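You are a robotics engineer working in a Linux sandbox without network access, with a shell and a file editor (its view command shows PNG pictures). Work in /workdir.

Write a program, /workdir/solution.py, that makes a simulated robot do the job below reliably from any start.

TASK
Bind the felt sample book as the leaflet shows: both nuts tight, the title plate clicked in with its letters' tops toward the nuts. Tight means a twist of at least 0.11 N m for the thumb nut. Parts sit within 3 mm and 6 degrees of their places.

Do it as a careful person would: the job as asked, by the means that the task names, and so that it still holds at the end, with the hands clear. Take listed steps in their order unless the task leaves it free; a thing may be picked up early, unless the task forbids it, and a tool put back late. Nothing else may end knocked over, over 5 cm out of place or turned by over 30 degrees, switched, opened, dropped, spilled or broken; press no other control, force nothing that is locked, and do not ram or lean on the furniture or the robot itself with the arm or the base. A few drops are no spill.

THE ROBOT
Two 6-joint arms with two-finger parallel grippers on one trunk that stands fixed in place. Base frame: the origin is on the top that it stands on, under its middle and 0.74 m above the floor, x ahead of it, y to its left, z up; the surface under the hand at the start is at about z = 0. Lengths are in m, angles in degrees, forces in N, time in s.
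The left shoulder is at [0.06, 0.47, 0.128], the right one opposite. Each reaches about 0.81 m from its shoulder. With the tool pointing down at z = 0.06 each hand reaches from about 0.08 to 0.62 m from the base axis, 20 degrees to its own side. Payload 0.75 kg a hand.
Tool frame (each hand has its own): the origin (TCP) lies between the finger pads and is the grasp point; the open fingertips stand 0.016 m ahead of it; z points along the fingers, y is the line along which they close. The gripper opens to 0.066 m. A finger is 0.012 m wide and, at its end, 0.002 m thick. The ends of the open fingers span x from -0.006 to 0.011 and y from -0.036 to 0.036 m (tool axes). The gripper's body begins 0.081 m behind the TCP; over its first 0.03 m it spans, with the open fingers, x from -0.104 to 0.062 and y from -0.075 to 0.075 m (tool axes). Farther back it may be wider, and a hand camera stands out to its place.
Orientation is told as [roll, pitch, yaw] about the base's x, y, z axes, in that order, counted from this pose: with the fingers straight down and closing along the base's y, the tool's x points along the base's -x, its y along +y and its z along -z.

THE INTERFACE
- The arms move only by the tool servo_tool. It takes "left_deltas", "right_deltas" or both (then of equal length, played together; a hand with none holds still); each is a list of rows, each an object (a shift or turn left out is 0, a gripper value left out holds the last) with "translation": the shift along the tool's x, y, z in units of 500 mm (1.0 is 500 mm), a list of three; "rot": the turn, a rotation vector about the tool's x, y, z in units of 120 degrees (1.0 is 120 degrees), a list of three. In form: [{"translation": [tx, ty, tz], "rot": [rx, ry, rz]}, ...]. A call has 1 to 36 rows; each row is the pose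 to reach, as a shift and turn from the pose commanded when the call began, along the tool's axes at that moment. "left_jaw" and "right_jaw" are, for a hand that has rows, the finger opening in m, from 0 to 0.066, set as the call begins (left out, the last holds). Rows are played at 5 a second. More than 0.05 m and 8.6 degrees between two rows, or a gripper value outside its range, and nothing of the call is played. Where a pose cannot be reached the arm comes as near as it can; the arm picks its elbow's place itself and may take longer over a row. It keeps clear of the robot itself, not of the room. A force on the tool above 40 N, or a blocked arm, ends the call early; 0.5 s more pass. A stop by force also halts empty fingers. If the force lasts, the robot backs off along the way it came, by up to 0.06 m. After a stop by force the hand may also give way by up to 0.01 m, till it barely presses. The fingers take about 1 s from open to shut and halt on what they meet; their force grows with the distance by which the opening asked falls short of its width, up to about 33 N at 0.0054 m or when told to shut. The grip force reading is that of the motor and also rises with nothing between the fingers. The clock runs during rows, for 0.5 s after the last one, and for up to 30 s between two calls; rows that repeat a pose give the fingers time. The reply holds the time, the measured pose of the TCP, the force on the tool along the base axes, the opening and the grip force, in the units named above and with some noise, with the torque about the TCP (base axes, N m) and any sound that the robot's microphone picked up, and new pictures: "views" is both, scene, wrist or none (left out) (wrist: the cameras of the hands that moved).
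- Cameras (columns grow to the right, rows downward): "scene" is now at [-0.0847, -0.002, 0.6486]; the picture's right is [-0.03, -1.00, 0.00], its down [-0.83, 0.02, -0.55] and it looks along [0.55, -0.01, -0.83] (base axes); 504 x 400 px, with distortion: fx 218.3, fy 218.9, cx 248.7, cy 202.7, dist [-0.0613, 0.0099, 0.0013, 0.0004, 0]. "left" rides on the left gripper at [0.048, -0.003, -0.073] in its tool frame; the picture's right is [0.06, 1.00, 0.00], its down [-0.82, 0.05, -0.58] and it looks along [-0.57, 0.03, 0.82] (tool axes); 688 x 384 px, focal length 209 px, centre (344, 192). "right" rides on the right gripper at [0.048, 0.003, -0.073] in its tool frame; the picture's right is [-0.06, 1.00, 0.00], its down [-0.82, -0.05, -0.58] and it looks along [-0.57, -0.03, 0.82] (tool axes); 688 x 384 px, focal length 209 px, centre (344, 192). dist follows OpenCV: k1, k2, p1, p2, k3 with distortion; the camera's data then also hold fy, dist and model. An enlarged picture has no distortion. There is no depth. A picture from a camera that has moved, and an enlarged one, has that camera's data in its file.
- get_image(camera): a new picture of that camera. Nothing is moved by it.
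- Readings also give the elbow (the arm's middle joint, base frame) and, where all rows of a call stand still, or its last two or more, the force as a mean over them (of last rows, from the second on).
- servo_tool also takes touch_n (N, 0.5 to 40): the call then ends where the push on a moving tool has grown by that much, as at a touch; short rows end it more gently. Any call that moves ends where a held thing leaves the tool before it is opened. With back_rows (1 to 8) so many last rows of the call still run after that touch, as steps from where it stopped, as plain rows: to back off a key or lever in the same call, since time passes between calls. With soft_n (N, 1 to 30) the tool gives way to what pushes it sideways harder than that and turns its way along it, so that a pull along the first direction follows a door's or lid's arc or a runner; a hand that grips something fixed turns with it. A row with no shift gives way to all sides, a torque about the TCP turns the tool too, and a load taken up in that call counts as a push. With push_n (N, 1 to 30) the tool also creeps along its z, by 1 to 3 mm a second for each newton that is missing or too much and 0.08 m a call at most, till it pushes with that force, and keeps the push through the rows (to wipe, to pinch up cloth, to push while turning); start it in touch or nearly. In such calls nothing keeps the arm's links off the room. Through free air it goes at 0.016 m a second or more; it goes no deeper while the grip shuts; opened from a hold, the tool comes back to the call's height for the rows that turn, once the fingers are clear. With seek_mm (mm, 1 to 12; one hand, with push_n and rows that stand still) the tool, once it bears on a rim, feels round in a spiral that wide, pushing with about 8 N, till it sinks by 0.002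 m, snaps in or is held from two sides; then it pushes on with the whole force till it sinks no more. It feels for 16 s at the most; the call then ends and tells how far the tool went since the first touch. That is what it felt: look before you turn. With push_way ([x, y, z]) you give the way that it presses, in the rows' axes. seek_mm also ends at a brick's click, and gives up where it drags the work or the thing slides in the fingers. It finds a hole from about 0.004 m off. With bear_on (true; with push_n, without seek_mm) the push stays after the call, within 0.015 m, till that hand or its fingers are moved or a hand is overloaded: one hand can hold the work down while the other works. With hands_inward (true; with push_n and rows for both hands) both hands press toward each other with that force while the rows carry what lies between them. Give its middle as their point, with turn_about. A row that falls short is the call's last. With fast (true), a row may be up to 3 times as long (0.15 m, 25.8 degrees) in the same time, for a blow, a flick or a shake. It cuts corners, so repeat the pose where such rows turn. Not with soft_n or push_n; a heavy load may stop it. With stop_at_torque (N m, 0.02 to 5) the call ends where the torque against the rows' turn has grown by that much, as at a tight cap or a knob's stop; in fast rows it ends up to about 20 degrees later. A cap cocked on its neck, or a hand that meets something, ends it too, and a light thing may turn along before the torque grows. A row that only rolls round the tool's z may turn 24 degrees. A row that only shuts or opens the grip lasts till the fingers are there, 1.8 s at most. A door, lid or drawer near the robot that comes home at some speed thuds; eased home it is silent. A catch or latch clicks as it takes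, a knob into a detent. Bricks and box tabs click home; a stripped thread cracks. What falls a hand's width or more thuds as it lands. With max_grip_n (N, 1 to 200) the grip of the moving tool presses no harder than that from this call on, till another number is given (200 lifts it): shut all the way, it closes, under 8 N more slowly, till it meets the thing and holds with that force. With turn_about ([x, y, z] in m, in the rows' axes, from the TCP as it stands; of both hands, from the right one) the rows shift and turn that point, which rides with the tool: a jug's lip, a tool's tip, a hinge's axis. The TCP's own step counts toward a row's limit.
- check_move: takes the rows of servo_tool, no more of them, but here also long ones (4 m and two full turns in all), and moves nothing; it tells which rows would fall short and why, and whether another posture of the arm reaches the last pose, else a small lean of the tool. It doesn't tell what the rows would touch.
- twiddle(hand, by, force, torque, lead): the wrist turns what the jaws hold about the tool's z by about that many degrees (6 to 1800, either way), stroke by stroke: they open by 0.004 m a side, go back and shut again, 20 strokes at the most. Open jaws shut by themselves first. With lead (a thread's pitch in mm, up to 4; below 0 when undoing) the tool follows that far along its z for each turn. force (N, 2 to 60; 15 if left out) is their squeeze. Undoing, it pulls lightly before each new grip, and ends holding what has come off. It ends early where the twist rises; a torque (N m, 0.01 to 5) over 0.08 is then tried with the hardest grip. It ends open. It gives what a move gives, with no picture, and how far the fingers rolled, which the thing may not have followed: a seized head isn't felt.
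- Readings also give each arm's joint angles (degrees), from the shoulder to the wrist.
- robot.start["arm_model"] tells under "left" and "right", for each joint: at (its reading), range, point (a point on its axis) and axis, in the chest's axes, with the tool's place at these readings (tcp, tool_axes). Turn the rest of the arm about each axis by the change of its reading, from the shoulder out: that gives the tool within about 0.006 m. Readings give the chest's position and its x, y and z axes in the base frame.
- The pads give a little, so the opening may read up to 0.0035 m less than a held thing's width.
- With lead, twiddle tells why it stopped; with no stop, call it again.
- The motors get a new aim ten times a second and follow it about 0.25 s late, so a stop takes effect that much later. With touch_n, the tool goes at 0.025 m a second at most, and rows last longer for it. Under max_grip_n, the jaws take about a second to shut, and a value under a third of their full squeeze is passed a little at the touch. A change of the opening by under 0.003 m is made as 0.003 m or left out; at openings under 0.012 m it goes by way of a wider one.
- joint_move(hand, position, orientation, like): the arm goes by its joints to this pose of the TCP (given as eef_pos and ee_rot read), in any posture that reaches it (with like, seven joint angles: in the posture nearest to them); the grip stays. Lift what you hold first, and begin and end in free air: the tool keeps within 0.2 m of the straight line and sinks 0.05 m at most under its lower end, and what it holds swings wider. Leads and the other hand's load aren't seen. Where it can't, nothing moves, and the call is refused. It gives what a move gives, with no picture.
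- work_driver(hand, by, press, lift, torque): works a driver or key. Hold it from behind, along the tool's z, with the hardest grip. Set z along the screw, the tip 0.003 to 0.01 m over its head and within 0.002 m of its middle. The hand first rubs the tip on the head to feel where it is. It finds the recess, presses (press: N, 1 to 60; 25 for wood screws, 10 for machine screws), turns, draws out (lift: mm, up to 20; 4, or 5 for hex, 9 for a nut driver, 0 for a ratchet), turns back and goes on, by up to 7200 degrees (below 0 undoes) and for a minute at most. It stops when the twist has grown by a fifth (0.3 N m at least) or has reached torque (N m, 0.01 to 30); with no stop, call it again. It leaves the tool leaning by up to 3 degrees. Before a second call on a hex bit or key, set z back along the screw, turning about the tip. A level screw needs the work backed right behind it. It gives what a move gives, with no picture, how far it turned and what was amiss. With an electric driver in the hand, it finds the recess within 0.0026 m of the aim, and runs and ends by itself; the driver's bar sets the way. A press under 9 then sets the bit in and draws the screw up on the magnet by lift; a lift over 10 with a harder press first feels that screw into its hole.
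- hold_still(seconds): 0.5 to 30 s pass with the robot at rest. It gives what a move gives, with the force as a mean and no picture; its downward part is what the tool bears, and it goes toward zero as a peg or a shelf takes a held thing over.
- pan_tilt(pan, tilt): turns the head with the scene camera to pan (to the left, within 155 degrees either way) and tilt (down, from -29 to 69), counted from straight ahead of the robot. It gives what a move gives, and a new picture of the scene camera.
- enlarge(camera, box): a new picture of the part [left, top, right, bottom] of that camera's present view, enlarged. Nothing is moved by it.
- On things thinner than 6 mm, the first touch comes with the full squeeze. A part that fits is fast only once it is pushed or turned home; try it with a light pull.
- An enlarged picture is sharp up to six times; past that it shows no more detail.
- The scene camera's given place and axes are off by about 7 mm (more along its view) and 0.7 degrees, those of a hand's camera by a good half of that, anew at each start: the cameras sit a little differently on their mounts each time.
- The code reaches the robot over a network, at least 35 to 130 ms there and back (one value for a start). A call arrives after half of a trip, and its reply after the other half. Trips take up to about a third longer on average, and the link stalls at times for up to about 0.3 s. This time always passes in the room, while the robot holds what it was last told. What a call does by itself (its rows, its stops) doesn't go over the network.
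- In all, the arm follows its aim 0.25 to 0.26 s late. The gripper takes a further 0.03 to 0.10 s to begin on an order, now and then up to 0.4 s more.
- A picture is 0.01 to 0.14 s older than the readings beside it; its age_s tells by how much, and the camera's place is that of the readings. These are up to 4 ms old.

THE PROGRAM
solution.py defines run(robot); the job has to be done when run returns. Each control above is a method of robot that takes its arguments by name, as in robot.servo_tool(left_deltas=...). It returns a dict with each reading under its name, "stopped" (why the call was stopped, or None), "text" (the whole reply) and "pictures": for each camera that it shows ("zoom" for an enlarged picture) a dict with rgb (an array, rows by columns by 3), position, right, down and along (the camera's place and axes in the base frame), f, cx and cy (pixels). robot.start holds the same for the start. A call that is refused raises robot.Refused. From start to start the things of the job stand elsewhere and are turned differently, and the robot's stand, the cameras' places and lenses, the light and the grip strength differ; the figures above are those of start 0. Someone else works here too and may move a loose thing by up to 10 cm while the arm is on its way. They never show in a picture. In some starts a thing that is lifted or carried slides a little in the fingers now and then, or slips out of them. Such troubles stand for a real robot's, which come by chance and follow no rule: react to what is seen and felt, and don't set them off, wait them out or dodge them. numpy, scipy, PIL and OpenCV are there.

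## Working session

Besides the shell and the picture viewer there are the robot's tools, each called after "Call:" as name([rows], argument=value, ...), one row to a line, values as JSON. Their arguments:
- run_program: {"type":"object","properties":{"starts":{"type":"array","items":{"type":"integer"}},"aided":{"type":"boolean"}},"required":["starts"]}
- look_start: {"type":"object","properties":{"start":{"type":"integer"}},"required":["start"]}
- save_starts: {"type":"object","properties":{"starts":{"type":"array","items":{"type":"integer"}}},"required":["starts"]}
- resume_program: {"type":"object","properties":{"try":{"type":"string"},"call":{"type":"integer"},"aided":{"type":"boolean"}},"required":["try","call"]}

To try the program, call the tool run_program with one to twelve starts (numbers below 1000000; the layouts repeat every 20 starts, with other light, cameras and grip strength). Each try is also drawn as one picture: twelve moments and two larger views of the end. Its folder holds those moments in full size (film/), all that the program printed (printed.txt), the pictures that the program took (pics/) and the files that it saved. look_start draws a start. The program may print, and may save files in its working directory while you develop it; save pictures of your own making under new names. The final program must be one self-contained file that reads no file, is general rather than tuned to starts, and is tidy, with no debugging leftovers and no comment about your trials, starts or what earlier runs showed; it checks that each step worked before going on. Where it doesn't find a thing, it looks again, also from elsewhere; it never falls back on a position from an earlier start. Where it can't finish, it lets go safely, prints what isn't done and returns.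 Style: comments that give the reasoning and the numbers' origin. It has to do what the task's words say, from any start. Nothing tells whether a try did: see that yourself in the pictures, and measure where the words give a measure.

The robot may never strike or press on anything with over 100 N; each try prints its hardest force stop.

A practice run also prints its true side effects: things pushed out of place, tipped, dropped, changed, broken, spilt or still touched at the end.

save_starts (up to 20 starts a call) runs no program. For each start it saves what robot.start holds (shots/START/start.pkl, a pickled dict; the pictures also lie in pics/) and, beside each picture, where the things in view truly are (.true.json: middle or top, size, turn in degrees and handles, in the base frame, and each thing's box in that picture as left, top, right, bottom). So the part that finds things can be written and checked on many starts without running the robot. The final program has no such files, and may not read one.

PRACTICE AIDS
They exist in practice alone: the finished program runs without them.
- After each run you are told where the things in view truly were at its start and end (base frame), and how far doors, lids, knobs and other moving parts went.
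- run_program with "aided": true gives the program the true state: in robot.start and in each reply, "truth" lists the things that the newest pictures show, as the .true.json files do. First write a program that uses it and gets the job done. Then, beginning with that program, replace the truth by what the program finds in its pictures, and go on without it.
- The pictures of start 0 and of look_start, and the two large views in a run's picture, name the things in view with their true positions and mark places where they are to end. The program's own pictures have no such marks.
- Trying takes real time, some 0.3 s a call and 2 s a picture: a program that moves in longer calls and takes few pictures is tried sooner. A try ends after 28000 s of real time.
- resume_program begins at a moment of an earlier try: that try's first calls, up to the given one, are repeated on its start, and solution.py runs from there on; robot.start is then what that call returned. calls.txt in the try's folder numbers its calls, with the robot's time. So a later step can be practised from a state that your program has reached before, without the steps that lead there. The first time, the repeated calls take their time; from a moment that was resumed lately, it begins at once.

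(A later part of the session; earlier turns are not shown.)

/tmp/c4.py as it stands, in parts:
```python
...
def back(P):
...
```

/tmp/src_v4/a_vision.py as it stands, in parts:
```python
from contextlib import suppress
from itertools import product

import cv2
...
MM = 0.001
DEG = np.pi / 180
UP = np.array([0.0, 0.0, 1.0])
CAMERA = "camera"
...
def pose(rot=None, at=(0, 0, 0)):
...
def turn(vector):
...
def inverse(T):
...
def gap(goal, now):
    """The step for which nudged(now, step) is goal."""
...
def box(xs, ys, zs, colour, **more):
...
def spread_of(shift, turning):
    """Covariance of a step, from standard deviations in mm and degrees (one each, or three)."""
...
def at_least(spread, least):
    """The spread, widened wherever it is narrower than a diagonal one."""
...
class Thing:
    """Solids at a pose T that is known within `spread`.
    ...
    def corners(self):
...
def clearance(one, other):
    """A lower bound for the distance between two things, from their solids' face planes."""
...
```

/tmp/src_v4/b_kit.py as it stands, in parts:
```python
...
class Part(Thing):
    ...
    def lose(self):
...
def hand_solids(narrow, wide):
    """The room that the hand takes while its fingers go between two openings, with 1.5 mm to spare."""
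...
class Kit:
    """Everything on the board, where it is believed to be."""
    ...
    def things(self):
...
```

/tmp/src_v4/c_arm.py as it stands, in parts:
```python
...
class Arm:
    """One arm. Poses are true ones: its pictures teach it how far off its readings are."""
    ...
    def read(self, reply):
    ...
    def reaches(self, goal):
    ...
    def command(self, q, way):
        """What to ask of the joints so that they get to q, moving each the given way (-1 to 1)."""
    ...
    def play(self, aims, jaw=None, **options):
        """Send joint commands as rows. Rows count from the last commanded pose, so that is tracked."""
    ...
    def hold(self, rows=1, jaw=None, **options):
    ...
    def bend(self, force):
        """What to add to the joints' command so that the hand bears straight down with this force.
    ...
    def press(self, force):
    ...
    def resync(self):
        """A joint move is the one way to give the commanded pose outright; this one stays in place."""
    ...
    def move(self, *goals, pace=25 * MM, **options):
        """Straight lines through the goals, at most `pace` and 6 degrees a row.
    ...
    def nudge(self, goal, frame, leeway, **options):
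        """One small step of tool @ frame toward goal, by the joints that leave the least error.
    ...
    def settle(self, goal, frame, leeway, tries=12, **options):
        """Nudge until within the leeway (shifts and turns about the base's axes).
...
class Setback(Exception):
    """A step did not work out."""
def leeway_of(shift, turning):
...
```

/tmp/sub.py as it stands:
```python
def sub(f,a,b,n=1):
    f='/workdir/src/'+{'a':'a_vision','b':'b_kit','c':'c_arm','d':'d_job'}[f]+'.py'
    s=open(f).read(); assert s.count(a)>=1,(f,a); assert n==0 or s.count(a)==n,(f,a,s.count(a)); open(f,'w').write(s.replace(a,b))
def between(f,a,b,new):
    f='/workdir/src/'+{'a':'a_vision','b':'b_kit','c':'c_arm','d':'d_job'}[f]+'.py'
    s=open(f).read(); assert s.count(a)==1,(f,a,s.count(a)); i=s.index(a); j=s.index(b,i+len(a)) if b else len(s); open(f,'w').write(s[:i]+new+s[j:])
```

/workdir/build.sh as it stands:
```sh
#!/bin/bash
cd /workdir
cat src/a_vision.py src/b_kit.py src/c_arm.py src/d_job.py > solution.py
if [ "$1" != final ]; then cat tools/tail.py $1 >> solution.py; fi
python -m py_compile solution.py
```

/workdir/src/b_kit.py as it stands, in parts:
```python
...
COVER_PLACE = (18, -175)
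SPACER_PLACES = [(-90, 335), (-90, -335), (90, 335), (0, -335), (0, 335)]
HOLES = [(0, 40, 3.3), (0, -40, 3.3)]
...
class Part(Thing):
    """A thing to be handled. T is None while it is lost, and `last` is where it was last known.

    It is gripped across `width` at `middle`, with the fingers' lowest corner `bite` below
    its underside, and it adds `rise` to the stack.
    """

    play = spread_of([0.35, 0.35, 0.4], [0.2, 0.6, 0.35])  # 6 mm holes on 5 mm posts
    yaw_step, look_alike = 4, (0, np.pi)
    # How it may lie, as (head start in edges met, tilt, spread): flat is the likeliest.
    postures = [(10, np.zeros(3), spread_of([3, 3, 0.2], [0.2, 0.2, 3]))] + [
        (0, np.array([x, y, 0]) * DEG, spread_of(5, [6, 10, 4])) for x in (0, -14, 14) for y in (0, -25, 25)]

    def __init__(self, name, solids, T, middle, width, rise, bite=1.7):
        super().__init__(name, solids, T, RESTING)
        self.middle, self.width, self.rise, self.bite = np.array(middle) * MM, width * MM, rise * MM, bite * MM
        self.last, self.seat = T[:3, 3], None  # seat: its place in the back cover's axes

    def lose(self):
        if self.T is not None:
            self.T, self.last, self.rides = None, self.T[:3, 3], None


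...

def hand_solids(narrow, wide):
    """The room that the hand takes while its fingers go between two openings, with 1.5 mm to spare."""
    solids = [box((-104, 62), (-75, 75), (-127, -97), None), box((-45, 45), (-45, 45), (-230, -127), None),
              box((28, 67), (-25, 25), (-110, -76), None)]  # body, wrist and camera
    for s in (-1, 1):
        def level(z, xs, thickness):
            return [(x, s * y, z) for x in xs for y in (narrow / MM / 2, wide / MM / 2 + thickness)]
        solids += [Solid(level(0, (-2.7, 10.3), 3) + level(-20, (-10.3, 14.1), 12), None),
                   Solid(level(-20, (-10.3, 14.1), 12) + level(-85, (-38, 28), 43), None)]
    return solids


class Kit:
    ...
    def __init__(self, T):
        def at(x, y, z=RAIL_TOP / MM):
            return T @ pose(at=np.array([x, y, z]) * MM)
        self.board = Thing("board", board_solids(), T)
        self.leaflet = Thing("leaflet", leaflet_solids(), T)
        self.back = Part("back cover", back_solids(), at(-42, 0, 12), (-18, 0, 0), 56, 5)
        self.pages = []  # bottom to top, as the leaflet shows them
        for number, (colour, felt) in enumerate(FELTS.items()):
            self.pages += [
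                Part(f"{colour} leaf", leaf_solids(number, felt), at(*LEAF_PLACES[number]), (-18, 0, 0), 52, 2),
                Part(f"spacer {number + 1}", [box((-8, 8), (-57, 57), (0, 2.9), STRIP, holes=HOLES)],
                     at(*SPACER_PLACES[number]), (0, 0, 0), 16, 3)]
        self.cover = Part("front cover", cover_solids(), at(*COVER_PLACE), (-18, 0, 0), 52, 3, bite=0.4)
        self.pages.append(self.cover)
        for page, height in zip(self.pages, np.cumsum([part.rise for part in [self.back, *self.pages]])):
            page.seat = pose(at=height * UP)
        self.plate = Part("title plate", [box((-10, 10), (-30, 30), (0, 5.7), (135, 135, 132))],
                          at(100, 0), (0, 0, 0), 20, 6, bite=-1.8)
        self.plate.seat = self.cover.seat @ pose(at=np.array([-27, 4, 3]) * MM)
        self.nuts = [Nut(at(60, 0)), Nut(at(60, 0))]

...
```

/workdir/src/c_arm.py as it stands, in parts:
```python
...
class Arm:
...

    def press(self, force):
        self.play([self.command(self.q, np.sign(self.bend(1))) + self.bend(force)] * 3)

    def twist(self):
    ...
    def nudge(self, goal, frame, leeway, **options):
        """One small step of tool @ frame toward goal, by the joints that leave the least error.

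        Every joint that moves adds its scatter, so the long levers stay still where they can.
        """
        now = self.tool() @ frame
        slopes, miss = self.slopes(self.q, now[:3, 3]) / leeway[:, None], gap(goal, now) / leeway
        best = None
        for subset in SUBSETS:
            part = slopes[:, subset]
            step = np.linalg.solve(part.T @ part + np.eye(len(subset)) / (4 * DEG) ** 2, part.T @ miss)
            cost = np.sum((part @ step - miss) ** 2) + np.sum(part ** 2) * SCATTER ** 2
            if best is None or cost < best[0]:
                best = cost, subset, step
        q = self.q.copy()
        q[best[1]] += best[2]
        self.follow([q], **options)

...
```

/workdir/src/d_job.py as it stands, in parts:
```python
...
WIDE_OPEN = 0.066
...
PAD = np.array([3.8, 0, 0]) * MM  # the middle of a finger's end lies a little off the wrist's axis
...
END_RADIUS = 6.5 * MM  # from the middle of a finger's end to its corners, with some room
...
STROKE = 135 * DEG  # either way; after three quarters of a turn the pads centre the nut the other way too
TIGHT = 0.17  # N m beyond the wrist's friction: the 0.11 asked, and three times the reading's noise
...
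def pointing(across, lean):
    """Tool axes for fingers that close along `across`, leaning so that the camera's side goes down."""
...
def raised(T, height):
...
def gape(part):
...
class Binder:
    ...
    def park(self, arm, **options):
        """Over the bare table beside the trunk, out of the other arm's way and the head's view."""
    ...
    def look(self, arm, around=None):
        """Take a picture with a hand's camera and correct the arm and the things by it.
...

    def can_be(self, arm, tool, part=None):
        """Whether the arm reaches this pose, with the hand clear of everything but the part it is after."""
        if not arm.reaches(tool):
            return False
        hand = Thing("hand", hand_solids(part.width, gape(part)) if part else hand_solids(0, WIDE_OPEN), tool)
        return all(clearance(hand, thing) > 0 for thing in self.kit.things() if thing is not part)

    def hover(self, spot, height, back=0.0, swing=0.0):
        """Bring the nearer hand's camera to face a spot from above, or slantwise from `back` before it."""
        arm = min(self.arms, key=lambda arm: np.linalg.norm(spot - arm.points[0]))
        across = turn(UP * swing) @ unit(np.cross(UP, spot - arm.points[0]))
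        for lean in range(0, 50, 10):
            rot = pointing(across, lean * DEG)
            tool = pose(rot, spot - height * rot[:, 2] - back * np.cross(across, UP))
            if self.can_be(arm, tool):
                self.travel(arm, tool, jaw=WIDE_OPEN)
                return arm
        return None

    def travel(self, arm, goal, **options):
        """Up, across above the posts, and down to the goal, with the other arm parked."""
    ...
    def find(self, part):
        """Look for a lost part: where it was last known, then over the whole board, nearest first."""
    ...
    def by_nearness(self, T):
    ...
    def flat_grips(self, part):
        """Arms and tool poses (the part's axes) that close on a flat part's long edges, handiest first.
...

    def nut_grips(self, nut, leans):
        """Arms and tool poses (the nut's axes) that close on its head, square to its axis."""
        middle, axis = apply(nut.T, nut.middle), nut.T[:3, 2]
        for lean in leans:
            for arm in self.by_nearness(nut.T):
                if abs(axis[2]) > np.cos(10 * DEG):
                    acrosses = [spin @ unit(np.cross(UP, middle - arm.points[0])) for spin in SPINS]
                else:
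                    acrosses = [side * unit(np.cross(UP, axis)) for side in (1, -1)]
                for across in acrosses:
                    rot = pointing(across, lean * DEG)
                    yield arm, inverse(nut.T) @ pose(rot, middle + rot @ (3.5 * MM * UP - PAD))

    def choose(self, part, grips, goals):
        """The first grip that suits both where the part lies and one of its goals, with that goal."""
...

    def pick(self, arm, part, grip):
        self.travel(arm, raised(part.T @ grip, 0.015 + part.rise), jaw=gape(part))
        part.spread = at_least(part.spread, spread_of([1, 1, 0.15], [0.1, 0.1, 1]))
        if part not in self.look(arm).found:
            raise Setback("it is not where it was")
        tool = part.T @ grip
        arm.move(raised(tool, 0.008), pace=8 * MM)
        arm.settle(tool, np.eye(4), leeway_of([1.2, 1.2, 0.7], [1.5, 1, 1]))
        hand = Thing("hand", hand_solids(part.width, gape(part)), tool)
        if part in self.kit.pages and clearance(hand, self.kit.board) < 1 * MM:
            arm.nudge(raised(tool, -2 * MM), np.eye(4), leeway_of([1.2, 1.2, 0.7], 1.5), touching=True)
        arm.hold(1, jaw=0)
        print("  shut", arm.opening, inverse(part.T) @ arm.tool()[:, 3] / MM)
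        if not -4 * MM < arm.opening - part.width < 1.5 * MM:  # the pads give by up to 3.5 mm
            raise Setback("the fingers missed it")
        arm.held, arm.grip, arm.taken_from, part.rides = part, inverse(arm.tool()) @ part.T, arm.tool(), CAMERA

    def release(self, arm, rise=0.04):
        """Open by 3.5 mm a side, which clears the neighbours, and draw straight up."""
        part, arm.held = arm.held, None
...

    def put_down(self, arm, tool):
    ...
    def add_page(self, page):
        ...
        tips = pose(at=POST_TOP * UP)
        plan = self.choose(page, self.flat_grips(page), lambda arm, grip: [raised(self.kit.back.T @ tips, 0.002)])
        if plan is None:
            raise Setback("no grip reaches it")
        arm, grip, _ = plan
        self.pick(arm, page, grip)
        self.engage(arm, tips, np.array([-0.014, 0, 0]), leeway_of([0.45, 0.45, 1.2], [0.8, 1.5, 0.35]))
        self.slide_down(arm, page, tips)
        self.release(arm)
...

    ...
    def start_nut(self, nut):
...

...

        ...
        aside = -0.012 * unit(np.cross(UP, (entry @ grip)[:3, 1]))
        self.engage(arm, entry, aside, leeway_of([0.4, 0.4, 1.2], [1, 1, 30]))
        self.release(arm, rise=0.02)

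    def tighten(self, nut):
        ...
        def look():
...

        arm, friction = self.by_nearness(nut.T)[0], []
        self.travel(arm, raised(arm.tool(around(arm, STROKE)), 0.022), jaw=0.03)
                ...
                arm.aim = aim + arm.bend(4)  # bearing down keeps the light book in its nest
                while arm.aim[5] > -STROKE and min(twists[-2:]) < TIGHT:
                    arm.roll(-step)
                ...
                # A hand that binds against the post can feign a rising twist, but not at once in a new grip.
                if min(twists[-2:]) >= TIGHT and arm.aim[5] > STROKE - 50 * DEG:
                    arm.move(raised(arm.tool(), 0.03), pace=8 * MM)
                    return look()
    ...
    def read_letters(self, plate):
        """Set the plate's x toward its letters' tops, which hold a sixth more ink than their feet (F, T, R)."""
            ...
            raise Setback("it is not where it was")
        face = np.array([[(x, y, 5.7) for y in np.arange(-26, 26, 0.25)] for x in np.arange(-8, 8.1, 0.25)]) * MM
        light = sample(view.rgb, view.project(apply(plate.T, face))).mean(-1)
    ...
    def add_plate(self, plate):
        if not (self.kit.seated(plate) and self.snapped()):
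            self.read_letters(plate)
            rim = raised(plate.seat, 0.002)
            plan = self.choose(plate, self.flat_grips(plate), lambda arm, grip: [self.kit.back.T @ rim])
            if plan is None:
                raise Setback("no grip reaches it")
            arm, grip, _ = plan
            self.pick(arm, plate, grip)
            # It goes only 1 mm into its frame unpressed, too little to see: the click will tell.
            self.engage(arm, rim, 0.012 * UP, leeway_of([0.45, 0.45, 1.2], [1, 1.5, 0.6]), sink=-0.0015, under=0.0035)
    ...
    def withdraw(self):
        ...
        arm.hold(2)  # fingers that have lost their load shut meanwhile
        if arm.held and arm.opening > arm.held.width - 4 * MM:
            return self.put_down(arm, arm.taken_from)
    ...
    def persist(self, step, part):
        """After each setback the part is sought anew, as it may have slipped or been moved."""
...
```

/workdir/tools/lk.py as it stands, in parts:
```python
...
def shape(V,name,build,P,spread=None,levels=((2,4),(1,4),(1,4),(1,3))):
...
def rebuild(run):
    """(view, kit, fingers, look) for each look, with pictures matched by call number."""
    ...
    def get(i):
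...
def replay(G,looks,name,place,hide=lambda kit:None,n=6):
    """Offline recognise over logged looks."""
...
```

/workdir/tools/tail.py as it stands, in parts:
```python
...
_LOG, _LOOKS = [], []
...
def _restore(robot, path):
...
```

```bash
cd /workdir && cat > /tmp/e.py <<'E'
exec(open('/tmp/sub.py').read())
sub('b','[(-90, 335), (-90, -335), (90, 335), (0, -335), (0, 335)]','[(-90, 335), (0, 335), (90, 335), (-90, -335), (0, -335)]')
sub('b','box((-10, 10), (-30, 30), (0, 5.7)','box((-10.3, 10.3), (-30.5, 30.5), (0, 5.3)')
sub('d','(x, y, 5.7)','(x, y, 5.3)')
sub('b','''        (0, np.array([x, y, 0]) * DEG, spread_of(5, [6, 10, 4])) for x in (0, -14, 14) for y in (0, -25, 25)]
''','''        (0, np.array([x, y, 0]) * DEG, spread_of(5, [6, 10, 4]))
        for x, y in [*product((0, -14, 14), (0, -25, 25)), (0, -50), (0, 50), (0, -75), (0, 75)]]
''')
sub('b','''        self.last, self.seat = T[:3, 3], None  # seat: its place in the back cover's axes
''','''        self.last, self.home = T[:3, 3], T @ pose(at=self.middle)  # home: on its rails
        self.seat = None  # its place in the back cover's axes
''')
sub('c','''        q[best[1]] += best[2]
''','''        q[best[1]] += best[2] / max(1, np.abs(best[2]).max() / (4 * DEG))  # what one row may turn
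''')
sub('c','''    def press(self, force):
        self.play([self.command(self.q, np.sign(self.bend(1))) + self.bend(force)] * 3)
''','''    def press(self, force, rows=3, **options):
        self.play([self.command(self.q, np.sign(self.bend(1))) + self.bend(force)] * rows, **options)
''')
sub('d','leeway_of([0.4, 0.4, 1.2], [1, 1, 30])','leeway_of([0.4, 0.4, 1.2], [1, 1, 10])')
sub('d','''                while arm.aim[5] > -STROKE and min(twists[-2:]) < TIGHT:''','''                while arm.aim[5] > -STROKE and twists[-1] < TIGHT:''')
sub('d','''                if min(twists[-2:]) >= TIGHT and arm.aim[5] > STROKE - 50 * DEG:
''','''                proofs += twists[-1] >= TIGHT and arm.aim[5] > STROKE - 55 * DEG
                if proofs == 2:
''')
sub('d','arm, friction = self.by_nearness(nut.T)[0], []','arm, friction, proofs = self.by_nearness(nut.T)[0], [], 0')
sub('d','''    def nut_grips(self, nut, leans):''','''    def rough_grips(self, part):
        """Grips that only serve to move a flat part that leans or is hemmed in.

        The hand may slope less than the part does. Its lower finger comes down beside the
        lower edge as far as there is room, and follows the ground from there as it closes.
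        """
        slope = np.arctan2(part.T[2, 0], part.T[2, 2])
        for share, along, lean in product((0.5, 0.15, 1), (0, 20, -20, 45, -45), (0, 15, 30)):
            skew = turn([0, slope * (1 - share), 0])
            edge = np.array([-np.sign(slope) * part.width / 2, 0, 0])
            at = part.middle + [0, along * MM, 0] + skew[:, 2] * (edge @ skew[:, 2] + END_RADIUS * np.sin(lean * DEG))
            for arm, side in product(self.by_nearness(part.T), (1, -1)):
                rot = skew @ pointing(np.array([side * arm.sign, 0.0, 0]), lean * DEG)
                if arm.reaches(part.T @ pose(rot, at)):
                    for height in np.arange(0.5, 8, 1.5) * MM:
                        yield arm, pose(rot, at - rot @ PAD + height * part.T[2, :3])

    def nut_grips(self, nut, leans):''')
between('d','    def pick(self, arm, part, grip):','    def release(','''    def pick(self, arm, part, grip, rough=False):
        self.travel(arm, raised(part.T @ grip, 0.015 + np.ptp(part.corners()[:, 2])), jaw=gape(part))
        part.spread = at_least(part.spread, spread_of([1, 1, 0.15], [0.1, 0.1, 1]))
        if part not in self.look(arm).found:
            raise Setback("it is not where it was")
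        tool = part.T @ grip
        arm.move(raised(tool, 0.008), pace=8 * MM)
        arm.settle(tool, np.eye(4), leeway_of([1.2, 1.2, 0.7], [1.5, 1, 1]), touching=rough)
        if rough or part in self.kit.pages and not self.is_clear(raised(tool, -2 * MM), part):
            # A thin edge is only caught with the finger ends on the ground. Fingers that slope
            # have to sink by up to 7 mm as they close, and the arm gives about 1 mm a newton.
            arm.nudge(raised(tool, -2 * MM), np.eye(4), leeway_of([1.2, 1.2, 0.7], 1.5), touching=True)
            arm.press(1 + 8 * abs(tool[2, 1]), rows=2)
        arm.hold(1, jaw=0)
        print("  shut", arm.opening, inverse(part.T) @ arm.tool()[:, 3] / MM)
        narrowest = 0.5 * MM if rough else part.width - 4 * MM  # the pads give by up to 3.5 mm
        if not narrowest < arm.opening < part.width + 1.5 * MM:
            raise Setback("the fingers missed it")
        arm.held, arm.grip, arm.taken_from, part.rides = part, inverse(arm.tool()) @ part.T, arm.tool(), CAMERA

    def take(self, part, goal):
        """Pick up a flat part in a grip that suits a goal (back cover's axes), if need be by way of the rails."""
        for _ in range(3):
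            if part is self.kit.plate:
                self.read_letters(part)
            plan = self.choose(part, self.flat_grips(part), lambda arm, grip: [self.kit.back.T @ goal])
            if plan:
                self.pick(plan[0], part, plan[1])
                return plan[0]
            self.lay_out(part)
        raise Setback("it does not come to lie well")

    def lay_out(self, part):
        """Take a part as it comes and let it down on free rails, as level as the hand's lean allows."""
        slope = np.arctan2(part.T[2, 0], part.T[2, 2])
        free = [other.home for other in self.kit.pages if other is part or other.rides is self.kit.back]
        free.sort(key=lambda home: np.linalg.norm(gap(home, part.T)[:3]))
        goals = []
        for left, height, home, heading in product((0, 0.4, 0.7), (2, 9, 16), free, (0, np.pi)):
            rot = turn(UP * heading) @ turn([0, -left * slope, 0])
            lowest = ((part.shape() - part.middle) @ rot[2]).min()
            goals.append(home @ pose(rot, (height * MM - lowest) * UP - rot @ part.middle))
        plan = self.choose(part, self.rough_grips(part), lambda arm, grip: goals)
        if plan is None:
            raise Setback("no grip reaches it")
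        arm, grip, goal = plan
        print("  lay out", slope / DEG, arm.side, (part.T @ grip)[2, :3], (goal @ grip)[2, :3], goal[:3, 3] / MM)
        self.pick(arm, part, grip, rough=True)
        self.put_down(arm, goal @ grip)
        part.lose()
        self.find(part)

''')
between('d','    def can_be(self','    def hover(','''    def is_clear(self, tool, part=None):
        """Whether a hand at this pose is clear of everything but the part it is after."""
        hand = Thing("hand", hand_solids(part.width, gape(part)) if part else hand_solids(0, WIDE_OPEN), tool)
        return all(clearance(hand, thing) > 0 for thing in self.kit.things() if thing is not part)

    def can_be(self, arm, tool, part=None):
        return arm.reaches(tool) and self.is_clear(tool, part)

''')
sub('d','''        plan = self.choose(page, self.flat_grips(page), lambda arm, grip: [raised(self.kit.back.T @ tips, 0.002)])
        if plan is None:
            raise Setback("no grip reaches it")
        arm, grip, _ = plan
        self.pick(arm, page, grip)
''','''        arm = self.take(page, raised(tips, 0.002))
''')
sub('d','''            self.read_letters(plate)
            rim = raised(plate.seat, 0.002)
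            plan = self.choose(plate, self.flat_grips(plate), lambda arm, grip: [self.kit.back.T @ rim])
            if plan is None:
                raise Setback("no grip reaches it")
            arm, grip, _ = plan
            self.pick(arm, plate, grip)
''','''            rim = raised(plate.seat, 0.002)
            arm = self.take(plate, rim)
''')
sub('d','''        if arm.held and arm.opening > arm.held.width - 4 * MM:''','''        if arm.held and arm.opening > 0.5 * MM:''')
sub('a','from contextlib import suppress\n','from contextlib import suppress\nfrom functools import lru_cache\n')
sub('b','def hand_solids(','@lru_cache\ndef hand_solids(')
E
python /tmp/e.py && ./build.sh && cat > /tmp/r2.py <<'E'
exec(open('/workdir/tools/lk.py').read())
np.set_printoptions(suppress=True,precision=2,linewidth=200)
G=rebuild('036_start30')
print(open('runs/036_start30/printed.txt').read().split('== spacer 3')[1][900:1900])
ways=replay(G,[30],'spacer 3',np.array([315,39,20])*MM)
ways=replay(G,[31],'spacer 3',np.array([315,39,20])*MM)
L=G[1]
for name,k,r in L['log'][178:188]: print(name,{a:b for a,b in k.items() if 'delt' not in a},r.get('left_opening'))
E
python /tmp/r2.py
```

```text
eft blur 2.4 met 0.91 of 449 back cover:75/83
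  ways [(47, 13), (44, 14), (23, 0)] [310.96  35.14  31.68]
spacer 3: no grip reaches it
  look 32 call 195 left blur 1.0 met 0.94 of 579 back cover:41/43
  candidate [313.21  32.89  20.  ] 3.1278267
  look 33 call 197 left blur 0.8 met 0.91 of 600 back cover:36/44
  ways [(17, 23), (8, 0), (4, 0), (4, 25), (4, 13), (4, 12), (2, 30), (1, 0)] [312.33  39.33  32.52]
  look 34 call 199 left blur 2.3 met 0.90 of 460 back cover:85/95
  ways [(43, 13), (35, 12), (24, 0), (23, 0)] [311.43  33.43  31.12]
spacer 3: no grip reaches it
  look 35 call 204 left blur 1.0 met 0.92 of 559 back cover:41/42
  candidate [312.18  32.68  20.  ] 3.0708208
  look 36 call 206 left blur 0.8 met 0.89 of 603 back cover:40/45
  ways [(13, 0), (9, 0), (8, 0), (8, 0), (5, 24), (4, 1), (3, 2), (3, 25)] [306.    39.68  28.98]
  look 37 call 208 left blur 2.3 met 0.89 of 447 back cover:85/98
  ways [(49, 12), (48, 12)] [311.51  32.99  31.17]
spacer 3: no grip reaches it
  
  30 56 [(28, 76, 20), (23, 75, -170), (11, 0, 0), (10, 0, -179), (8, 25, -179), (7, 72, -174)] [308.59  38.47  41.2 ] 4.8s
  31 56 [(61, 80, -2), (57, 82, 174), (56, 82, -5), (53, 94, 2), (49, 13, -2), (47, 90, -67)] [310.24  37.43  36.31] 4.6s
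servo_tool {} 0.015
enlarge {'camera': 'left', 'box': [122, 0, 581, 256]} None
servo_tool {} 0.0
servo_tool {} 0.0
servo_tool {'left_jaw': 0.009} 0.0099
servo_tool {} 0.0099
servo_tool {'left_jaw': 0.066} 0.066
get_image {'camera': 'left'} None
servo_tool {'left_jaw': 0.066} 0.066
enlarge {'camera': 'left', 'box': [44, 0, 688, 359]} None
```

```bash
cd /workdir && cat > /tmp/e.py <<'E'
exec(open('/tmp/sub.py').read())
sub('d','''        if arm.held and arm.opening > 0.5 * MM:''','''        if arm.held and arm.opening > arm.held.width - 4 * MM:''')
E
python /tmp/e.py; cat >> tools/tail.py <<'E'
def _resume(robot, path, first, count=99, last=None, working=None, offset=None):
    b = _restore(robot, '/workdir/runs/' + path); old = b.kit; b.kit = kit = Kit(old.board.T)
    pairs = list(zip([kit.back, *kit.pages, kit.plate, *kit.nuts], [old.back, *old.pages, old.plate, *old.nuts]))
    for n, o in pairs:
        if hasattr(o, 'home'): n.home = o.home
        n.T, n.spread, n.last, n.seat, n.rides = o.T, o.spread, o.last, o.seat, kit.back if o.rides is old.back else None
    if offset: _LOG.extend([None] * (offset - len(_LOG)))
    for a in b.arms:
        a.read(robot.start)
        if working: a.resync()
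    if working: b.working = b.arms[working == 'right']
    left = [(b.add_page, p) for p in kit.pages] + [(b.add_nut, n) for n in kit.nuts] + [(b.add_plate, kit.plate)]
    if last is not None:
        left[first][1].lose(); left[first][1].last = np.array(last) * MM
    for step, part in left[first:first + count]:
        print("==", part.name); b.persist(step, part); b.checkpoint(part.name)
    b.park(b.working)
E
ls runs/036_start30/state*; cat > /tmp/x.py <<'E'
def _run(robot):
    _resume(robot, '036_start30/state0167.pkl', 5, 1, last=(315,39,20), working='left', offset=186)
E
ls runs/036_start30/state* | tail -1 | sed 's|runs/||' | xargs -I{} sed -i "s|036_start30/state0167.pkl|{}|" /tmp/x.py; ./build.sh /tmp/x.py; sed -n 184,190p runs/036_start30/calls.txt | cut -c1-150
```

```text
runs/036_start30/state0043.pkl
runs/036_start30/state0061.pkl
runs/036_start30/state0081.pkl
runs/036_start30/state0116.pkl
runs/036_start30/state0166.pkl
184 260.4 s servo_tool
185 263.0 s servo_tool
186 263.1 s get_image
187 265.6 s servo_tool
188 265.7 s enlarge
189 272.5 s servo_tool
190 272.5 s enlarge
```

Call:
resume_program(try="036_start30", call=186)

```text
start 30: the program ran to its end; ended at 352 s after 51 calls; force stops 0; side effects: none; picture: runs/037_start30/film.png
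truly, at the start (base frame, m): green sample leaf middle [0.275, 0.214, 0.022], turned -90.0 degrees; spacer strip middle [0.275, 0.375, 0.022], turned -90.0 degrees; blue sample leaf middle [0.455, -0.136, 0.022], turned -90.0 degrees; spacer strip middle [0.365, 0.375, 0.022], turned -90.0 degrees; red sample leaf middle [0.455, 0.214, 0.022], turned -90.0 degrees; spacer strip middle [0.455, 0.375, 0.022], turned -90.0 degrees; yellow sample leaf middle [0.275, -0.136, 0.022], turned -90.0 degrees; spacer strip middle [0.275, -0.295, 0.022], turned -90.0 degrees; pink sample leaf middle [0.365, 0.214, 0.022], turned -90.0 degrees; spacer strip middle [0.365, -0.295, 0.022], turned -90.0 degrees; front cover middle [0.365, -0.131, 0.023], turned -90.0 degrees; thumb nut middle [0.524, -0.004, 0.011], turned 2.0 degrees; thumb nut middle [0.397, 0.106, 0.019], turned 6.0 degrees; title plate middle [0.465, 0.04, 0.023], turned -90.0 degrees; back cover middle [0.305, 0.04, 0.033], turned -90.0 degrees; sample book kit board middle [0.365, 0.04, 0.01], turned -90.0 degrees
truly, at the end (base frame, m): green sample leaf middle [0.303, 0.038, 0.019], turned -90.0 degrees; blue sample leaf middle [0.304, 0.038, 0.024], turned -90.0 degrees; spacer strip middle [0.365, 0.375, 0.022], turned -90.0 degrees; red sample leaf middle [0.304, 0.038, 0.029], turned -90.0 degrees; spacer strip middle [0.322, 0.039, 0.03], turned 90.0 degrees; yellow sample leaf middle [0.275, -0.136, 0.022], turned -90.0 degrees; pink sample leaf middle [0.365, 0.214, 0.022], turned -90.0 degrees; spacer strip middle [0.365, -0.295, 0.022], turned -90.0 degrees; front cover middle [0.365, -0.131, 0.023], turned -90.0 degrees; thumb nut middle [0.524, -0.004, 0.011], turned 2.0 degrees; thumb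 nut middle [0.397, 0.106, 0.019], turned 6.0 degrees; title plate middle [0.465, 0.04, 0.023], turned -90.0 degrees; back cover middle [0.304, 0.039, 0.033], turned -90.0 degrees; sample book kit board middle [0.365, 0.04, 0.01], turned -90.0 degrees
== spacer 3
  look 0 call 190 left blur 1.2 met 0.97 of 557 back cover:41/44
  candidate [312.75  32.25  20.  ] 3.147268
  look 1 call 192 left blur 0.8 met 0.97 of 587 back cover:42/52
  ways [(39, 78), (37, 78), (27, 74), (19, 72)] [307.7   41.55  46.39]
  look 2 call 194 left blur 2.5 met 0.79 of 459 back cover:20/84
  ways [(64, 76), (53, 74)] [309.44  38.37  36.67]
  lay out -76.84051134925156 left [ 0.01  0.2  -0.98] [ 0.   -0.91 -0.42] [268. 215.  36.]
  look 3 call 196 left blur 1.0 met 0.96 of 566 back cover:34/37
  shut 0.0017 [   4.86    3.4     1.29 1000.  ]
  look 4 call 211 left blur 1.1 met 0.95 of 529 back cover:13/13
  candidate [261.86 208.98  20.  ] 3.4094024
  look 5 call 213 left blur 0.9 met 0.91 of 468 back cover:22/22
  ways [(84, 0), (84, 0), (77, 4), (75, 4), (74, 3), (74, 5), (74, 5), (74, 8)] [261.44 209.56  20.06]
  look 6 call 215 left blur 2.5 met 0.83 of 272 back cover:27/27
  ways [(170, 0), (169, 0), (161, 0), (161, 0), (160, 0), (160, 0), (157, 0), (157, 0)] [260.93 209.19  20.08]
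  look 7 call 217 left blur 0.9 met 0.91 of 447 back cover:21/21
  shut 0.015 [   0.72   -4.03    0.1  1000.  ]
  look 8 call 223 left blur 1.5 met 0.96 of 490 back cover:12/15 spacer 3:140/155
   back moved [0.56 0.26 0.   0.   0.01 0.13] grip [ 0.75  0.53 -0.07  0.47 -0.45  0.02]
   beside [-14.62  -1.65   7.58  -0.35   0.49  -0.23] [2.8, -3.8, -0.2]
   aligned [ 0.18 -0.38  1.5  -0.   -0.23 -0.02] [0.3, -0.5, -1.4]
   engaged [-0.22 -0.06 -0.78  0.41  0.15 -0.05] [-2.1, 3.1, -0.5]
   engaged [ 0.97  0.03 -2.08  0.36  0.18 -0.06] [-2.4, 3.8, -0.6]
   engaged [ 0.97  0.04 -2.37  0.37  0.19 -0.06] [-1.8, 3.6, 2.3]
  look 9 call 229 left blur 0.9 met 0.96 of 501 back cover:6/6 spacer 3:140/147
   back moved [ 0.36 -0.34 -0.    0.02  0.   -0.08] grip [-0.1   0.02  0.09 -0.43 -0.23  0.08]
   seen [ 0.76 -1.48 -2.4   0.16 -0.24 -0.01] [-1.8, 3.6, 2.3]
   centred [-0.15  0.09 -8.33  0.6   0.34  0.28] [1.4, -1.8, 0.8]
   ledge [ -0.82   0.67 -17.5    1.3    0.69  -0.07] [1.5, -2.2, -0.4]
  look 10 call 236 left blur 0.8 met 0.96 of 537 back cover:61/71
  lies True 1.00 [-0.09 -0.03  0.32  0.01 -0.03 -0.  ]
CHECKPOINT 236 spacer 3
real 81 cpu 18
```

```bash
cd /workdir && cat > /tmp/e.py <<'E'
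exec(open('/tmp/sub.py').read())
sub('d','''        plan = self.choose(part, self.rough_grips(part), lambda arm, grip: goals)
''','''        plan = self.choose(part, self.rough_grips(part),
                           lambda arm, grip: [goal for goal in goals if abs((goal @ grip)[2, 1]) < np.sin(40 * DEG)])
''')
E
python /tmp/e.py; cat > tools/sabotage.py <<'E'
_play, _FUSE, _RNG = Arm.play, {}, []
def _dropping_play(self, aims, jaw=None, **o):
    part = self.held
    if not _RNG: _RNG.append(np.random.default_rng(int(abs(np.sum(self.robot.start["left_eef_pos"]) * 1e4 + self.robot.start["pictures"]["scene"]["rgb"].sum())) + _SEED))
    if part is not None:
        fuse = _FUSE.setdefault(id(part), int(_RNG[0].integers(3, 27)))
        if 0 <= fuse < len(aims):
            _FUSE[id(part)] = -1
            if fuse: _play(self, aims[:fuse], jaw, **o)
            _play(self, [self.aim] * 2, min(0.066, self.opening + 0.008))
            _play(self, [self.aim], 0)
            print("  DROPPED", len(_LOG), part.name, (self.tool() @ self.grip)[:3, 3] / MM)
            raise Setback("dropped on purpose")
        _FUSE[id(part)] = fuse - len(aims) if fuse >= 0 else -1
    _play(self, aims, jaw, **o)
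Arm.play = _dropping_play
_SEED = 0
E
./build.sh tools/sabotage.py; cat > tools/summ2.py <<'E'
import sys,re,glob
for pat in sys.argv[1:]:
  for d in sorted(glob.glob(f'/workdir/runs/{pat}*')):
    t=open(d+'/printed.txt').read(); print('##',d.split('/')[-1])
    for part in t.split('\n== ')[1:]:
        name=part.split('\n')[0]; row=[name]; ways=None; n=0
        for l in part.split('\n')[1:]:
            if l.startswith('  ways'): ways=re.findall(r'\((-?\d+), (\d+)\)',l)[:1]+[[round(float(x)) for x in re.findall(r'\] \[(.*)\]',l)[0].split()]] if '(' in l else None; n+=1
            elif l.startswith('  look') or l.startswith('  cand'): continue
            else:
                if ways: row.append(f'seen{n}x{ways[0][0]}@{ways[0][1]}deg{ways[1]}'.replace(' ','')); ways=None; n=0
                if 'DROPPED' in l: row.append('DROP'+l.split()[1]+str([round(float(x)) for x in re.findall(r'\[(.*)\]',l)[0].split()]).replace(' ',''))
                elif l.startswith('  lay out'): row.append('LAY')
                elif 'STOPPED' in l: row.append('STOP'+l.split()[1])
                elif l and not l.startswith(' ') and not l.startswith('CHECK') and 'purpose' not in l: row.append('!'+l.replace(name+': ','')[:60]+'!')
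        c=lambda w:len(re.findall(r'\n +'+w,part))
        print('  ',*row,f"b{c('beside')}l{c('ledge')}"+(f" s{c('stroke')}d{c('dry')}" if 'nut' in name else ''))
E
```

```text
(no output)
```

Call:
run_program(starts=[50,33,36])

```text
start 50: the program ran to its end; ended at 175 s after 108 calls; force stops 0; side effects: none; picture: runs/038_start50/film.png
truly, at the start (base frame, m): green sample leaf middle [0.275, 0.214, 0.022], turned -90.0 degrees; spacer strip middle [0.275, 0.375, 0.022], turned -90.0 degrees; blue sample leaf middle [0.455, -0.136, 0.022], turned -90.0 degrees; spacer strip middle [0.365, 0.375, 0.022], turned -90.0 degrees; red sample leaf middle [0.455, 0.214, 0.022], turned -90.0 degrees; spacer strip middle [0.455, 0.375, 0.022], turned -90.0 degrees; yellow sample leaf middle [0.275, -0.136, 0.022], turned -90.0 degrees; spacer strip middle [0.275, -0.295, 0.022], turned -90.0 degrees; pink sample leaf middle [0.365, 0.214, 0.022], turned -90.0 degrees; spacer strip middle [0.365, -0.295, 0.022], turned -90.0 degrees; front cover middle [0.365, -0.131, 0.023], turned -90.0 degrees; thumb nut middle [0.524, -0.004, 0.011], turned 2.0 degrees; thumb nut middle [0.397, 0.106, 0.019], turned 6.0 degrees; title plate middle [0.465, 0.04, 0.023], turned -90.0 degrees; back cover middle [0.305, 0.04, 0.033], turned -90.0 degrees; sample book kit board middle [0.365, 0.04, 0.01], turned -90.0 degrees
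truly, at the end (base frame, m): green sample leaf middle [0.303, 0.039, 0.021], turned -90.0 degrees; spacer strip middle [0.275, 0.375, 0.022], turned -90.0 degrees; blue sample leaf middle [0.455, -0.136, 0.022], turned -90.0 degrees; spacer strip middle [0.365, 0.375, 0.022], turned -90.0 degrees; red sample leaf middle [0.455, 0.214, 0.022], turned -90.0 degrees; spacer strip middle [0.455, 0.375, 0.022], turned -90.0 degrees; yellow sample leaf middle [0.275, -0.136, 0.022], turned -90.0 degrees; spacer strip middle [0.275, -0.295, 0.022], turned -90.0 degrees; pink sample leaf middle [0.365, 0.214, 0.022], turned -90.0 degrees; spacer strip middle [0.365, -0.295, 0.022], turned -90.0 degrees; front cover middle [0.365, -0.131, 0.023], turned -90.0 degrees; thumb nut middle [0.524, -0.004, 0.011], turned 2.0 degrees; thumb nut middle [0.397, 0.106, 0.019], turned 6.0 degrees; title plate middle [0.465, 0.04, 0.023], turned -90.0 degrees; back cover middle [0.303, 0.041, 0.035], turned -90.0 degrees; sample book kit board middle [0.365, 0.04, 0.01], turned -90.0 degrees
.04 -0.    0.   -0.   -0.08] grip [ 1.03  0.42 -0.11 -0.15 -0.28  0.01]
   beside [-14.18   0.04   4.46   0.    -0.1    0.2 ] [1.5, -0.7, -1.8]
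  DROPPED 30 green leaf [321.63  36.2   55.88]
green leaf: dropped on purpose
  look 6 call 35 left blur 1.5 met 0.90 of 521 back cover:32/79
  candidate [307.28  37.06  20.  ] 6.375016
  look 7 call 37 left blur 0.9 met 0.83 of 483 back cover:41/103
  ways [(169, 35), (169, 35), (167, 35), (166, 35), (166, 35), (166, 35), (166, 35), (166, 35)] [319.59  35.54  48.95]
  look 8 call 39 left blur 1.5 met 0.97 of 603 back cover:36/36
  shut 0.0048 [ -13.24   -0.22   -2.79 1000.  ]
green leaf: the fingers missed it
  look 9 call 50 left blur 1.1 met 0.89 of 515 back cover:24/79
  candidate [300.79  36.12  20.  ] 7.113541
  look 10 call 52 left blur 0.9 met 0.90 of 445 back cover:31/69
  ways [(180, 2), (180, 2), (179, 2), (179, 2), (177, 2), (177, 0)] [318.75  36.56  18.51]
  look 11 call 54 left blur 0.7 met 0.91 of 615 back cover:31/75
  shut 0.0552 [ -16.71   -0.55   -5.6  1000.  ]
green leaf: the fingers missed it
  look 12 call 64 left blur 0.9 met 0.89 of 515 back cover:26/80
  candidate [301.58  37.21  20.  ] 7.3617115
  look 13 call 66 left blur 0.8 met 0.92 of 450 back cover:33/67
  ways [(185, 2), (183, 2), (181, 2), (179, 2)] [319.05  36.56  18.63]
  look 14 call 68 left blur 0.6 met 0.90 of 593 back cover:19/71
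  shut 0.0552 [ -16.81   -1.56   -5.57 1000.  ]
green leaf: the fingers missed it
  look 15 call 78 left blur 0.8 met 0.89 of 521 back cover:27/81
  candidate [301.93  37.17  20.  ] 7.3280797
  look 16 call 80 left blur 0.8 met 0.92 of 454 back cover:38/71
  ways [(184, 2), (180, 2), (177, 2), (176, 2)] [319.22  36.63  18.58]
  look 17 call 82 left blur 0.6 met 0.91 of 617 back cover:33/73
  shut 0.0552 [ -17.41   -1.3    -5.62 1000.  ]
green leaf: the fingers missed it
  look 18 call 93 left blur 0.8 met 0.90 of 515 back cover:27/81
  candidate [300.65  37.09  20.  ] 7.250013
  look 19 call 95 left blur 0.8 met 0.90 of 443 back cover:35/70
  ways [(178, 2), (176, 3), (176, 2), (176, 2), (173, 3), (164, 0)] [318.44  36.7   18.47]
  look 20 call 97 left blur 0.6 met 0.89 of 606 back cover:17/66
  shut 0.0552 [ -18.24   -2.81   -4.49 1000.  ]
green leaf: the fingers missed it
Stopped: the green leaf could not be put in place. Not done: green leaf, spacer 1, blue leaf, spacer 2, red leaf, spacer 3, yellow leaf, spacer 4, pink leaf, spacer 5, front cover, thumb nut, thumb nut, title plate
real 125 cpu 30

start 33: the program ran to its end; ended at 1685 s after 1124 calls; force stops 0; side effects: none; picture: runs/038_start33/film.png
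truly, at the start (base frame, m): green sample leaf middle [0.275, 0.164, 0.022], turned -90.0 degrees; spacer strip middle [0.275, 0.325, 0.022], turned -90.0 degrees; blue sample leaf middle [0.455, -0.186, 0.022], turned -90.0 degrees; spacer strip middle [0.365, 0.325, 0.022], turned -90.0 degrees; red sample leaf middle [0.455, 0.164, 0.022], turned -90.0 degrees; spacer strip middle [0.455, 0.325, 0.022], turned -90.0 degrees; yellow sample leaf middle [0.275, -0.186, 0.022], turned -90.0 degrees; spacer strip middle [0.275, -0.345, 0.022], turned -90.0 degrees; pink sample leaf middle [0.365, 0.164, 0.022], turned -90.0 degrees; spacer strip middle [0.365, -0.345, 0.022], turned -90.0 degrees; front cover middle [0.365, -0.181, 0.023], turned -90.0 degrees; thumb nut middle [0.478, 0.058, 0.019], turned -97.0 degrees; thumb nut middle [0.361, -0.031, 0.019], turned -80.0 degrees; title plate middle [0.465, -0.01, 0.023], turned -90.0 degrees; back cover middle [0.305, -0.01, 0.033], turned -90.0 degrees; sample book kit board middle [0.365, -0.01, 0.01], turned -90.0 degrees
truly, at the end (base frame, m): green sample leaf middle [0.304, -0.011, 0.019], turned -91.0 degrees; blue sample leaf middle [0.304, -0.01, 0.024], turned -91.0 degrees; red sample leaf middle [0.305, -0.01, 0.029], turned -91.0 degrees; yellow sample leaf middle [0.305, -0.01, 0.034], turned -91.0 degrees; pink sample leaf middle [0.304, -0.011, 0.039], turned -91.0 degrees; front cover middle [0.305, -0.006, 0.044], turned -91.0 degrees; thumb nut middle [0.323, 0.03, 0.051], turned -138.0 degrees; thumb nut middle [0.322, -0.05, 0.051], turned -42.0 degrees; title plate middle [0.296, -0.006, 0.048], turned -91.0 degrees; back cover middle [0.305, -0.01, 0.033], turned -91.0 degrees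; sample book kit board middle [0.365, -0.01, 0.01], turned -90.0 degrees
  0.32    4.66    8.63 1000.  ]
  look 176 call 1077 right blur 1.3 met 0.95 of 474 back cover:0/0 title plate:60/65 thumb nut:0/0 thumb nut:79/95
   back moved [ 0.03 -0.14 -0.01 -0.   -0.01 -0.05] grip [-1.36 -0.76  0.69 -0.29 -0.25 -0.2 ]
   beside [ 1.61  0.36 21.03  0.33 -0.06  0.46] [-1.7, -2.5, -2.7]
  DROPPED 1082 title plate [289.32   8.87  52.25]
title plate: dropped on purpose
  look 177 call 1088 left blur 0.9 met 0.90 of 483 back cover:13/13 thumb nut:32/34 thumb nut:13/17
  candidate [293.19  -3.98  20.  ] 5.0423303
  look 178 call 1091 right blur 1.5 met 0.69 of 639 back cover:10/77 thumb nut:48/53 thumb nut:70/86
  ways [(35, 0), (24, 18), (22, 0), (22, 0), (15, 11), (13, 0), (13, 2), (13, 2)] [289.09   8.64  45.8 ]
  look 179 call 1093 right blur 2.9 met 0.75 of 480 back cover:3/6 thumb nut:30/35 thumb nut:21/71
  ways [(94, 0), (92, 0), (91, 0)] [289.05   8.8   46.6 ]
  look 180 call 1096 left blur 2.2 met 0.88 of 710 back cover:70/70 thumb nut:95/137 thumb nut:0/0
  ink 0.5034488 1.180669
  look 181 call 1098 left blur 0.9 met 0.93 of 461 back cover:0/0 thumb nut:58/71 thumb nut:1/9
  shut 0.0188 [   0.01   -2.91    3.77 1000.  ]
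  look 182 call 1104 left blur 0.6 met 0.89 of 442 back cover:0/0 title plate:46/70 thumb nut:76/92 thumb nut:0/0
   back moved [-0.3   0.02 -0.    0.01 -0.01  0.05] grip [-1.12  1.33  1.46  0.16 -0.7  -0.27]
   beside [ 0.93 -1.85 19.4  -0.99  0.21  0.33] [-1.1, 1.0, -0.9]
   aligned [-0.12  0.17  1.48  0.33 -0.24 -0.01] [0.8, 0.5, -1.0]
   engaged [-0.02  0.07  1.67  0.31 -0.25 -0.01] [-0.7, 0.4, -1.2]
   engaged [ 1.1   1.27 -1.77  0.7  -0.08 -0.19] [-1.5, 2.1, -0.5]
  look 183 call 1110 left blur 0.6 met 0.88 of 448 back cover:0/0 title plate:44/67 thumb nut:82/105 thumb nut:0/0
   back moved [-0.06  0.02 -0.    0.01 -0.01 -0.01] grip [-0.1   0.02  0.24  0.19 -0.29 -0.18]
   seen [-0.18  2.06 -2.1   0.48  0.12 -0.04] [-1.5, 2.1, -0.5]
  look 184 call 1113 left blur 0.8 met 0.95 of 506 back cover:0/0 thumb nut:80/98 thumb nut:8/11
  lies True 0.79 [-0.09  0.15 -0.5   0.03  0.01 -0.06]
  press 6 [ 1.1  -1.46  0.85 -0.42 -0.07 -0.04] [0.4, 1.0, 13.5] None
  press 10 [ 1.27 -1.65  0.46 -0.48 -0.01 -0.01] [1.4, -4.4, 20.4] None
  press 14 [ 0.85 -3.29 -0.21 -0.95 -0.22 -0.1 ] [3.5, -8.5, 24.7] snap
  look 185 call 1123 left blur 1.3 met 0.95 of 570 back cover:0/0 thumb nut:79/95 thumb nut:35/44
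  lies True 0.77 [ 0.01 -0.14 -0.56 -0.02  0.04 -0.13]
CHECKPOINT 1123 title plate
The book is bound.
real 1621 cpu 220

start 36: the program ran to its end; ended at 254 s after 146 calls; force stops 0; side effects: none; picture: runs/038_start36/film.png
truly, at the start (base frame, m): green sample leaf middle [0.275, 0.164, 0.022], turned -90.0 degrees; spacer strip middle [0.275, 0.325, 0.022], turned -90.0 degrees; blue sample leaf middle [0.455, -0.186, 0.022], turned -90.0 degrees; spacer strip middle [0.365, 0.325, 0.022], turned -90.0 degrees; red sample leaf middle [0.455, 0.164, 0.022], turned -90.0 degrees; spacer strip middle [0.455, 0.325, 0.022], turned -90.0 degrees; yellow sample leaf middle [0.275, -0.186, 0.022], turned -90.0 degrees; spacer strip middle [0.275, -0.345, 0.022], turned -90.0 degrees; pink sample leaf middle [0.365, 0.164, 0.022], turned -90.0 degrees; spacer strip middle [0.365, -0.345, 0.022], turned -90.0 degrees; front cover middle [0.365, -0.181, 0.023], turned -90.0 degrees; thumb nut middle [0.367, -0.071, 0.019], turned -84.0 degrees; thumb nut middle [0.428, 0.046, 0.019], turned 131.0 degrees; title plate middle [0.465, -0.01, 0.023], turned -90.0 degrees; back cover middle [0.305, -0.01, 0.033], turned -90.0 degrees; sample book kit board middle [0.365, -0.01, 0.01], turned -90.0 degrees
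truly, at the end (base frame, m): green sample leaf middle [0.304, -0.012, 0.019], turned -90.0 degrees; spacer strip middle [0.349, -0.011, 0.014], turned -86.0 degrees; blue sample leaf middle [0.455, -0.186, 0.022], turned -90.0 degrees; spacer strip middle [0.365, 0.325, 0.022], turned -90.0 degrees; red sample leaf middle [0.455, 0.164, 0.022], turned -90.0 degrees; spacer strip middle [0.455, 0.325, 0.022], turned -90.0 degrees; yellow sample leaf middle [0.275, -0.186, 0.022], turned -90.0 degrees; spacer strip middle [0.275, -0.345, 0.022], turned -90.0 degrees; pink sample leaf middle [0.365, 0.164, 0.022], turned -90.0 degrees; spacer strip middle [0.365, -0.345, 0.022], turned -90.0 degrees; front cover middle [0.365, -0.181, 0.023], turned -90.0 degrees; thumb nut middle [0.367, -0.071, 0.019], turned -84.0 degrees; thumb nut middle [0.428, 0.046, 0.019], turned 131.0 degrees; title plate middle [0.465, -0.01, 0.023], turned -90.0 degrees; back cover middle [0.304, -0.01, 0.033], turned -90.0 degrees; sample book kit board middle [0.365, -0.01, 0.01], turned -90.0 degrees
 16), (146, 16), (145, 16), (141, 16)] [353.45 -20.69  14.7 ]
  lay out 16.48069797593419 left [-0.26 -0.14 -0.95] [-0.26  0.14 -0.96] [284. 155.  22.]
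  look 17 call 83 left blur 0.9 met 0.90 of 536 back cover:53/94
  shut 0.0 [   4.34    3.73    2.24 1000.  ]
spacer 1: the fingers missed it
  look 18 call 105 right blur 1.1 met 1.00 of 591 back cover:66/66
  candidate [352.9  -20.97  20.  ] 2.763991
  look 19 call 107 right blur 1.0 met 0.96 of 612 back cover:57/79
  ways [(86, 0), (86, 0), (74, 7), (73, 7), (72, 3), (72, 7), (71, 5), (71, 12)] [354.88 -21.81  13.03]
  look 20 call 109 right blur 2.5 met 0.93 of 527 back cover:114/132
  ways [(148, 0), (142, 0), (137, 2), (135, 2), (134, 2), (133, 3), (131, 3), (131, 2)] [355.08 -20.22  13.04]
spacer 1: no grip reaches it
  look 21 call 114 right blur 1.0 met 0.99 of 591 back cover:62/65
  candidate [354.33 -22.47  20.  ] 2.6675472
  look 22 call 116 right blur 0.9 met 0.95 of 626 back cover:56/83
  ways [(91, 0), (91, 0), (81, 3), (80, 8), (79, 4), (79, 6), (78, 8), (78, 8)] [354.95 -21.81  13.02]
  look 23 call 118 right blur 2.4 met 0.92 of 539 back cover:126/149
  ways [(156, 0), (153, 0), (148, 2), (145, 2), (144, 2), (143, 3), (142, 2), (141, 2)] [355.13 -20.18  13.02]
spacer 1: no grip reaches it
  look 24 call 123 right blur 0.9 met 0.99 of 594 back cover:61/66
  candidate [352.88 -20.93  20.  ] 2.5988111
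  look 25 call 125 right blur 0.9 met 0.96 of 617 back cover:56/81
  ways [(92, 0), (90, 0), (79, 4), (79, 4), (78, 7), (77, 5), (77, 12), (75, 7)] [354.9  -21.79  13.02]
spacer 1: no grip reaches it
  look 26 call 130 right blur 0.9 met 0.99 of 592 back cover:60/66
  candidate [354.15 -22.54  20.  ] 2.816902
  look 27 call 132 right blur 0.9 met 0.96 of 626 back cover:56/82
  ways [(86, 0), (83, 0), (80, 5), (78, 4), (78, 4), (78, 5), (76, 8), (75, 7)] [354.94 -21.74  13.03]
  look 28 call 134 right blur 2.3 met 0.92 of 555 back cover:136/160
  ways [(143, 2), (142, 0), (140, 0), (140, 2), (140, 3), (139, 2), (135, 3), (133, 3)] [354.46 -21.7   14.15]
  lay out -1.935988683985722 left [-0.03 -0.02 -1.  ] [ 0.    0.02 -1.  ] [284. 155.  22.]
  look 29 call 137 left blur 1.0 met 0.92 of 561 back cover:15/47
  shut 0.0 [  -7.96   -4.78   -0.17 1000.  ]
spacer 1: the fingers missed it
Stopped: the spacer 1 could not be put in place. Not done: spacer 1, blue leaf, spacer 2, red leaf, spacer 3, yellow leaf, spacer 4, pink leaf, spacer 5, front cover, thumb nut, thumb nut, title plate
real 167 cpu 43
```

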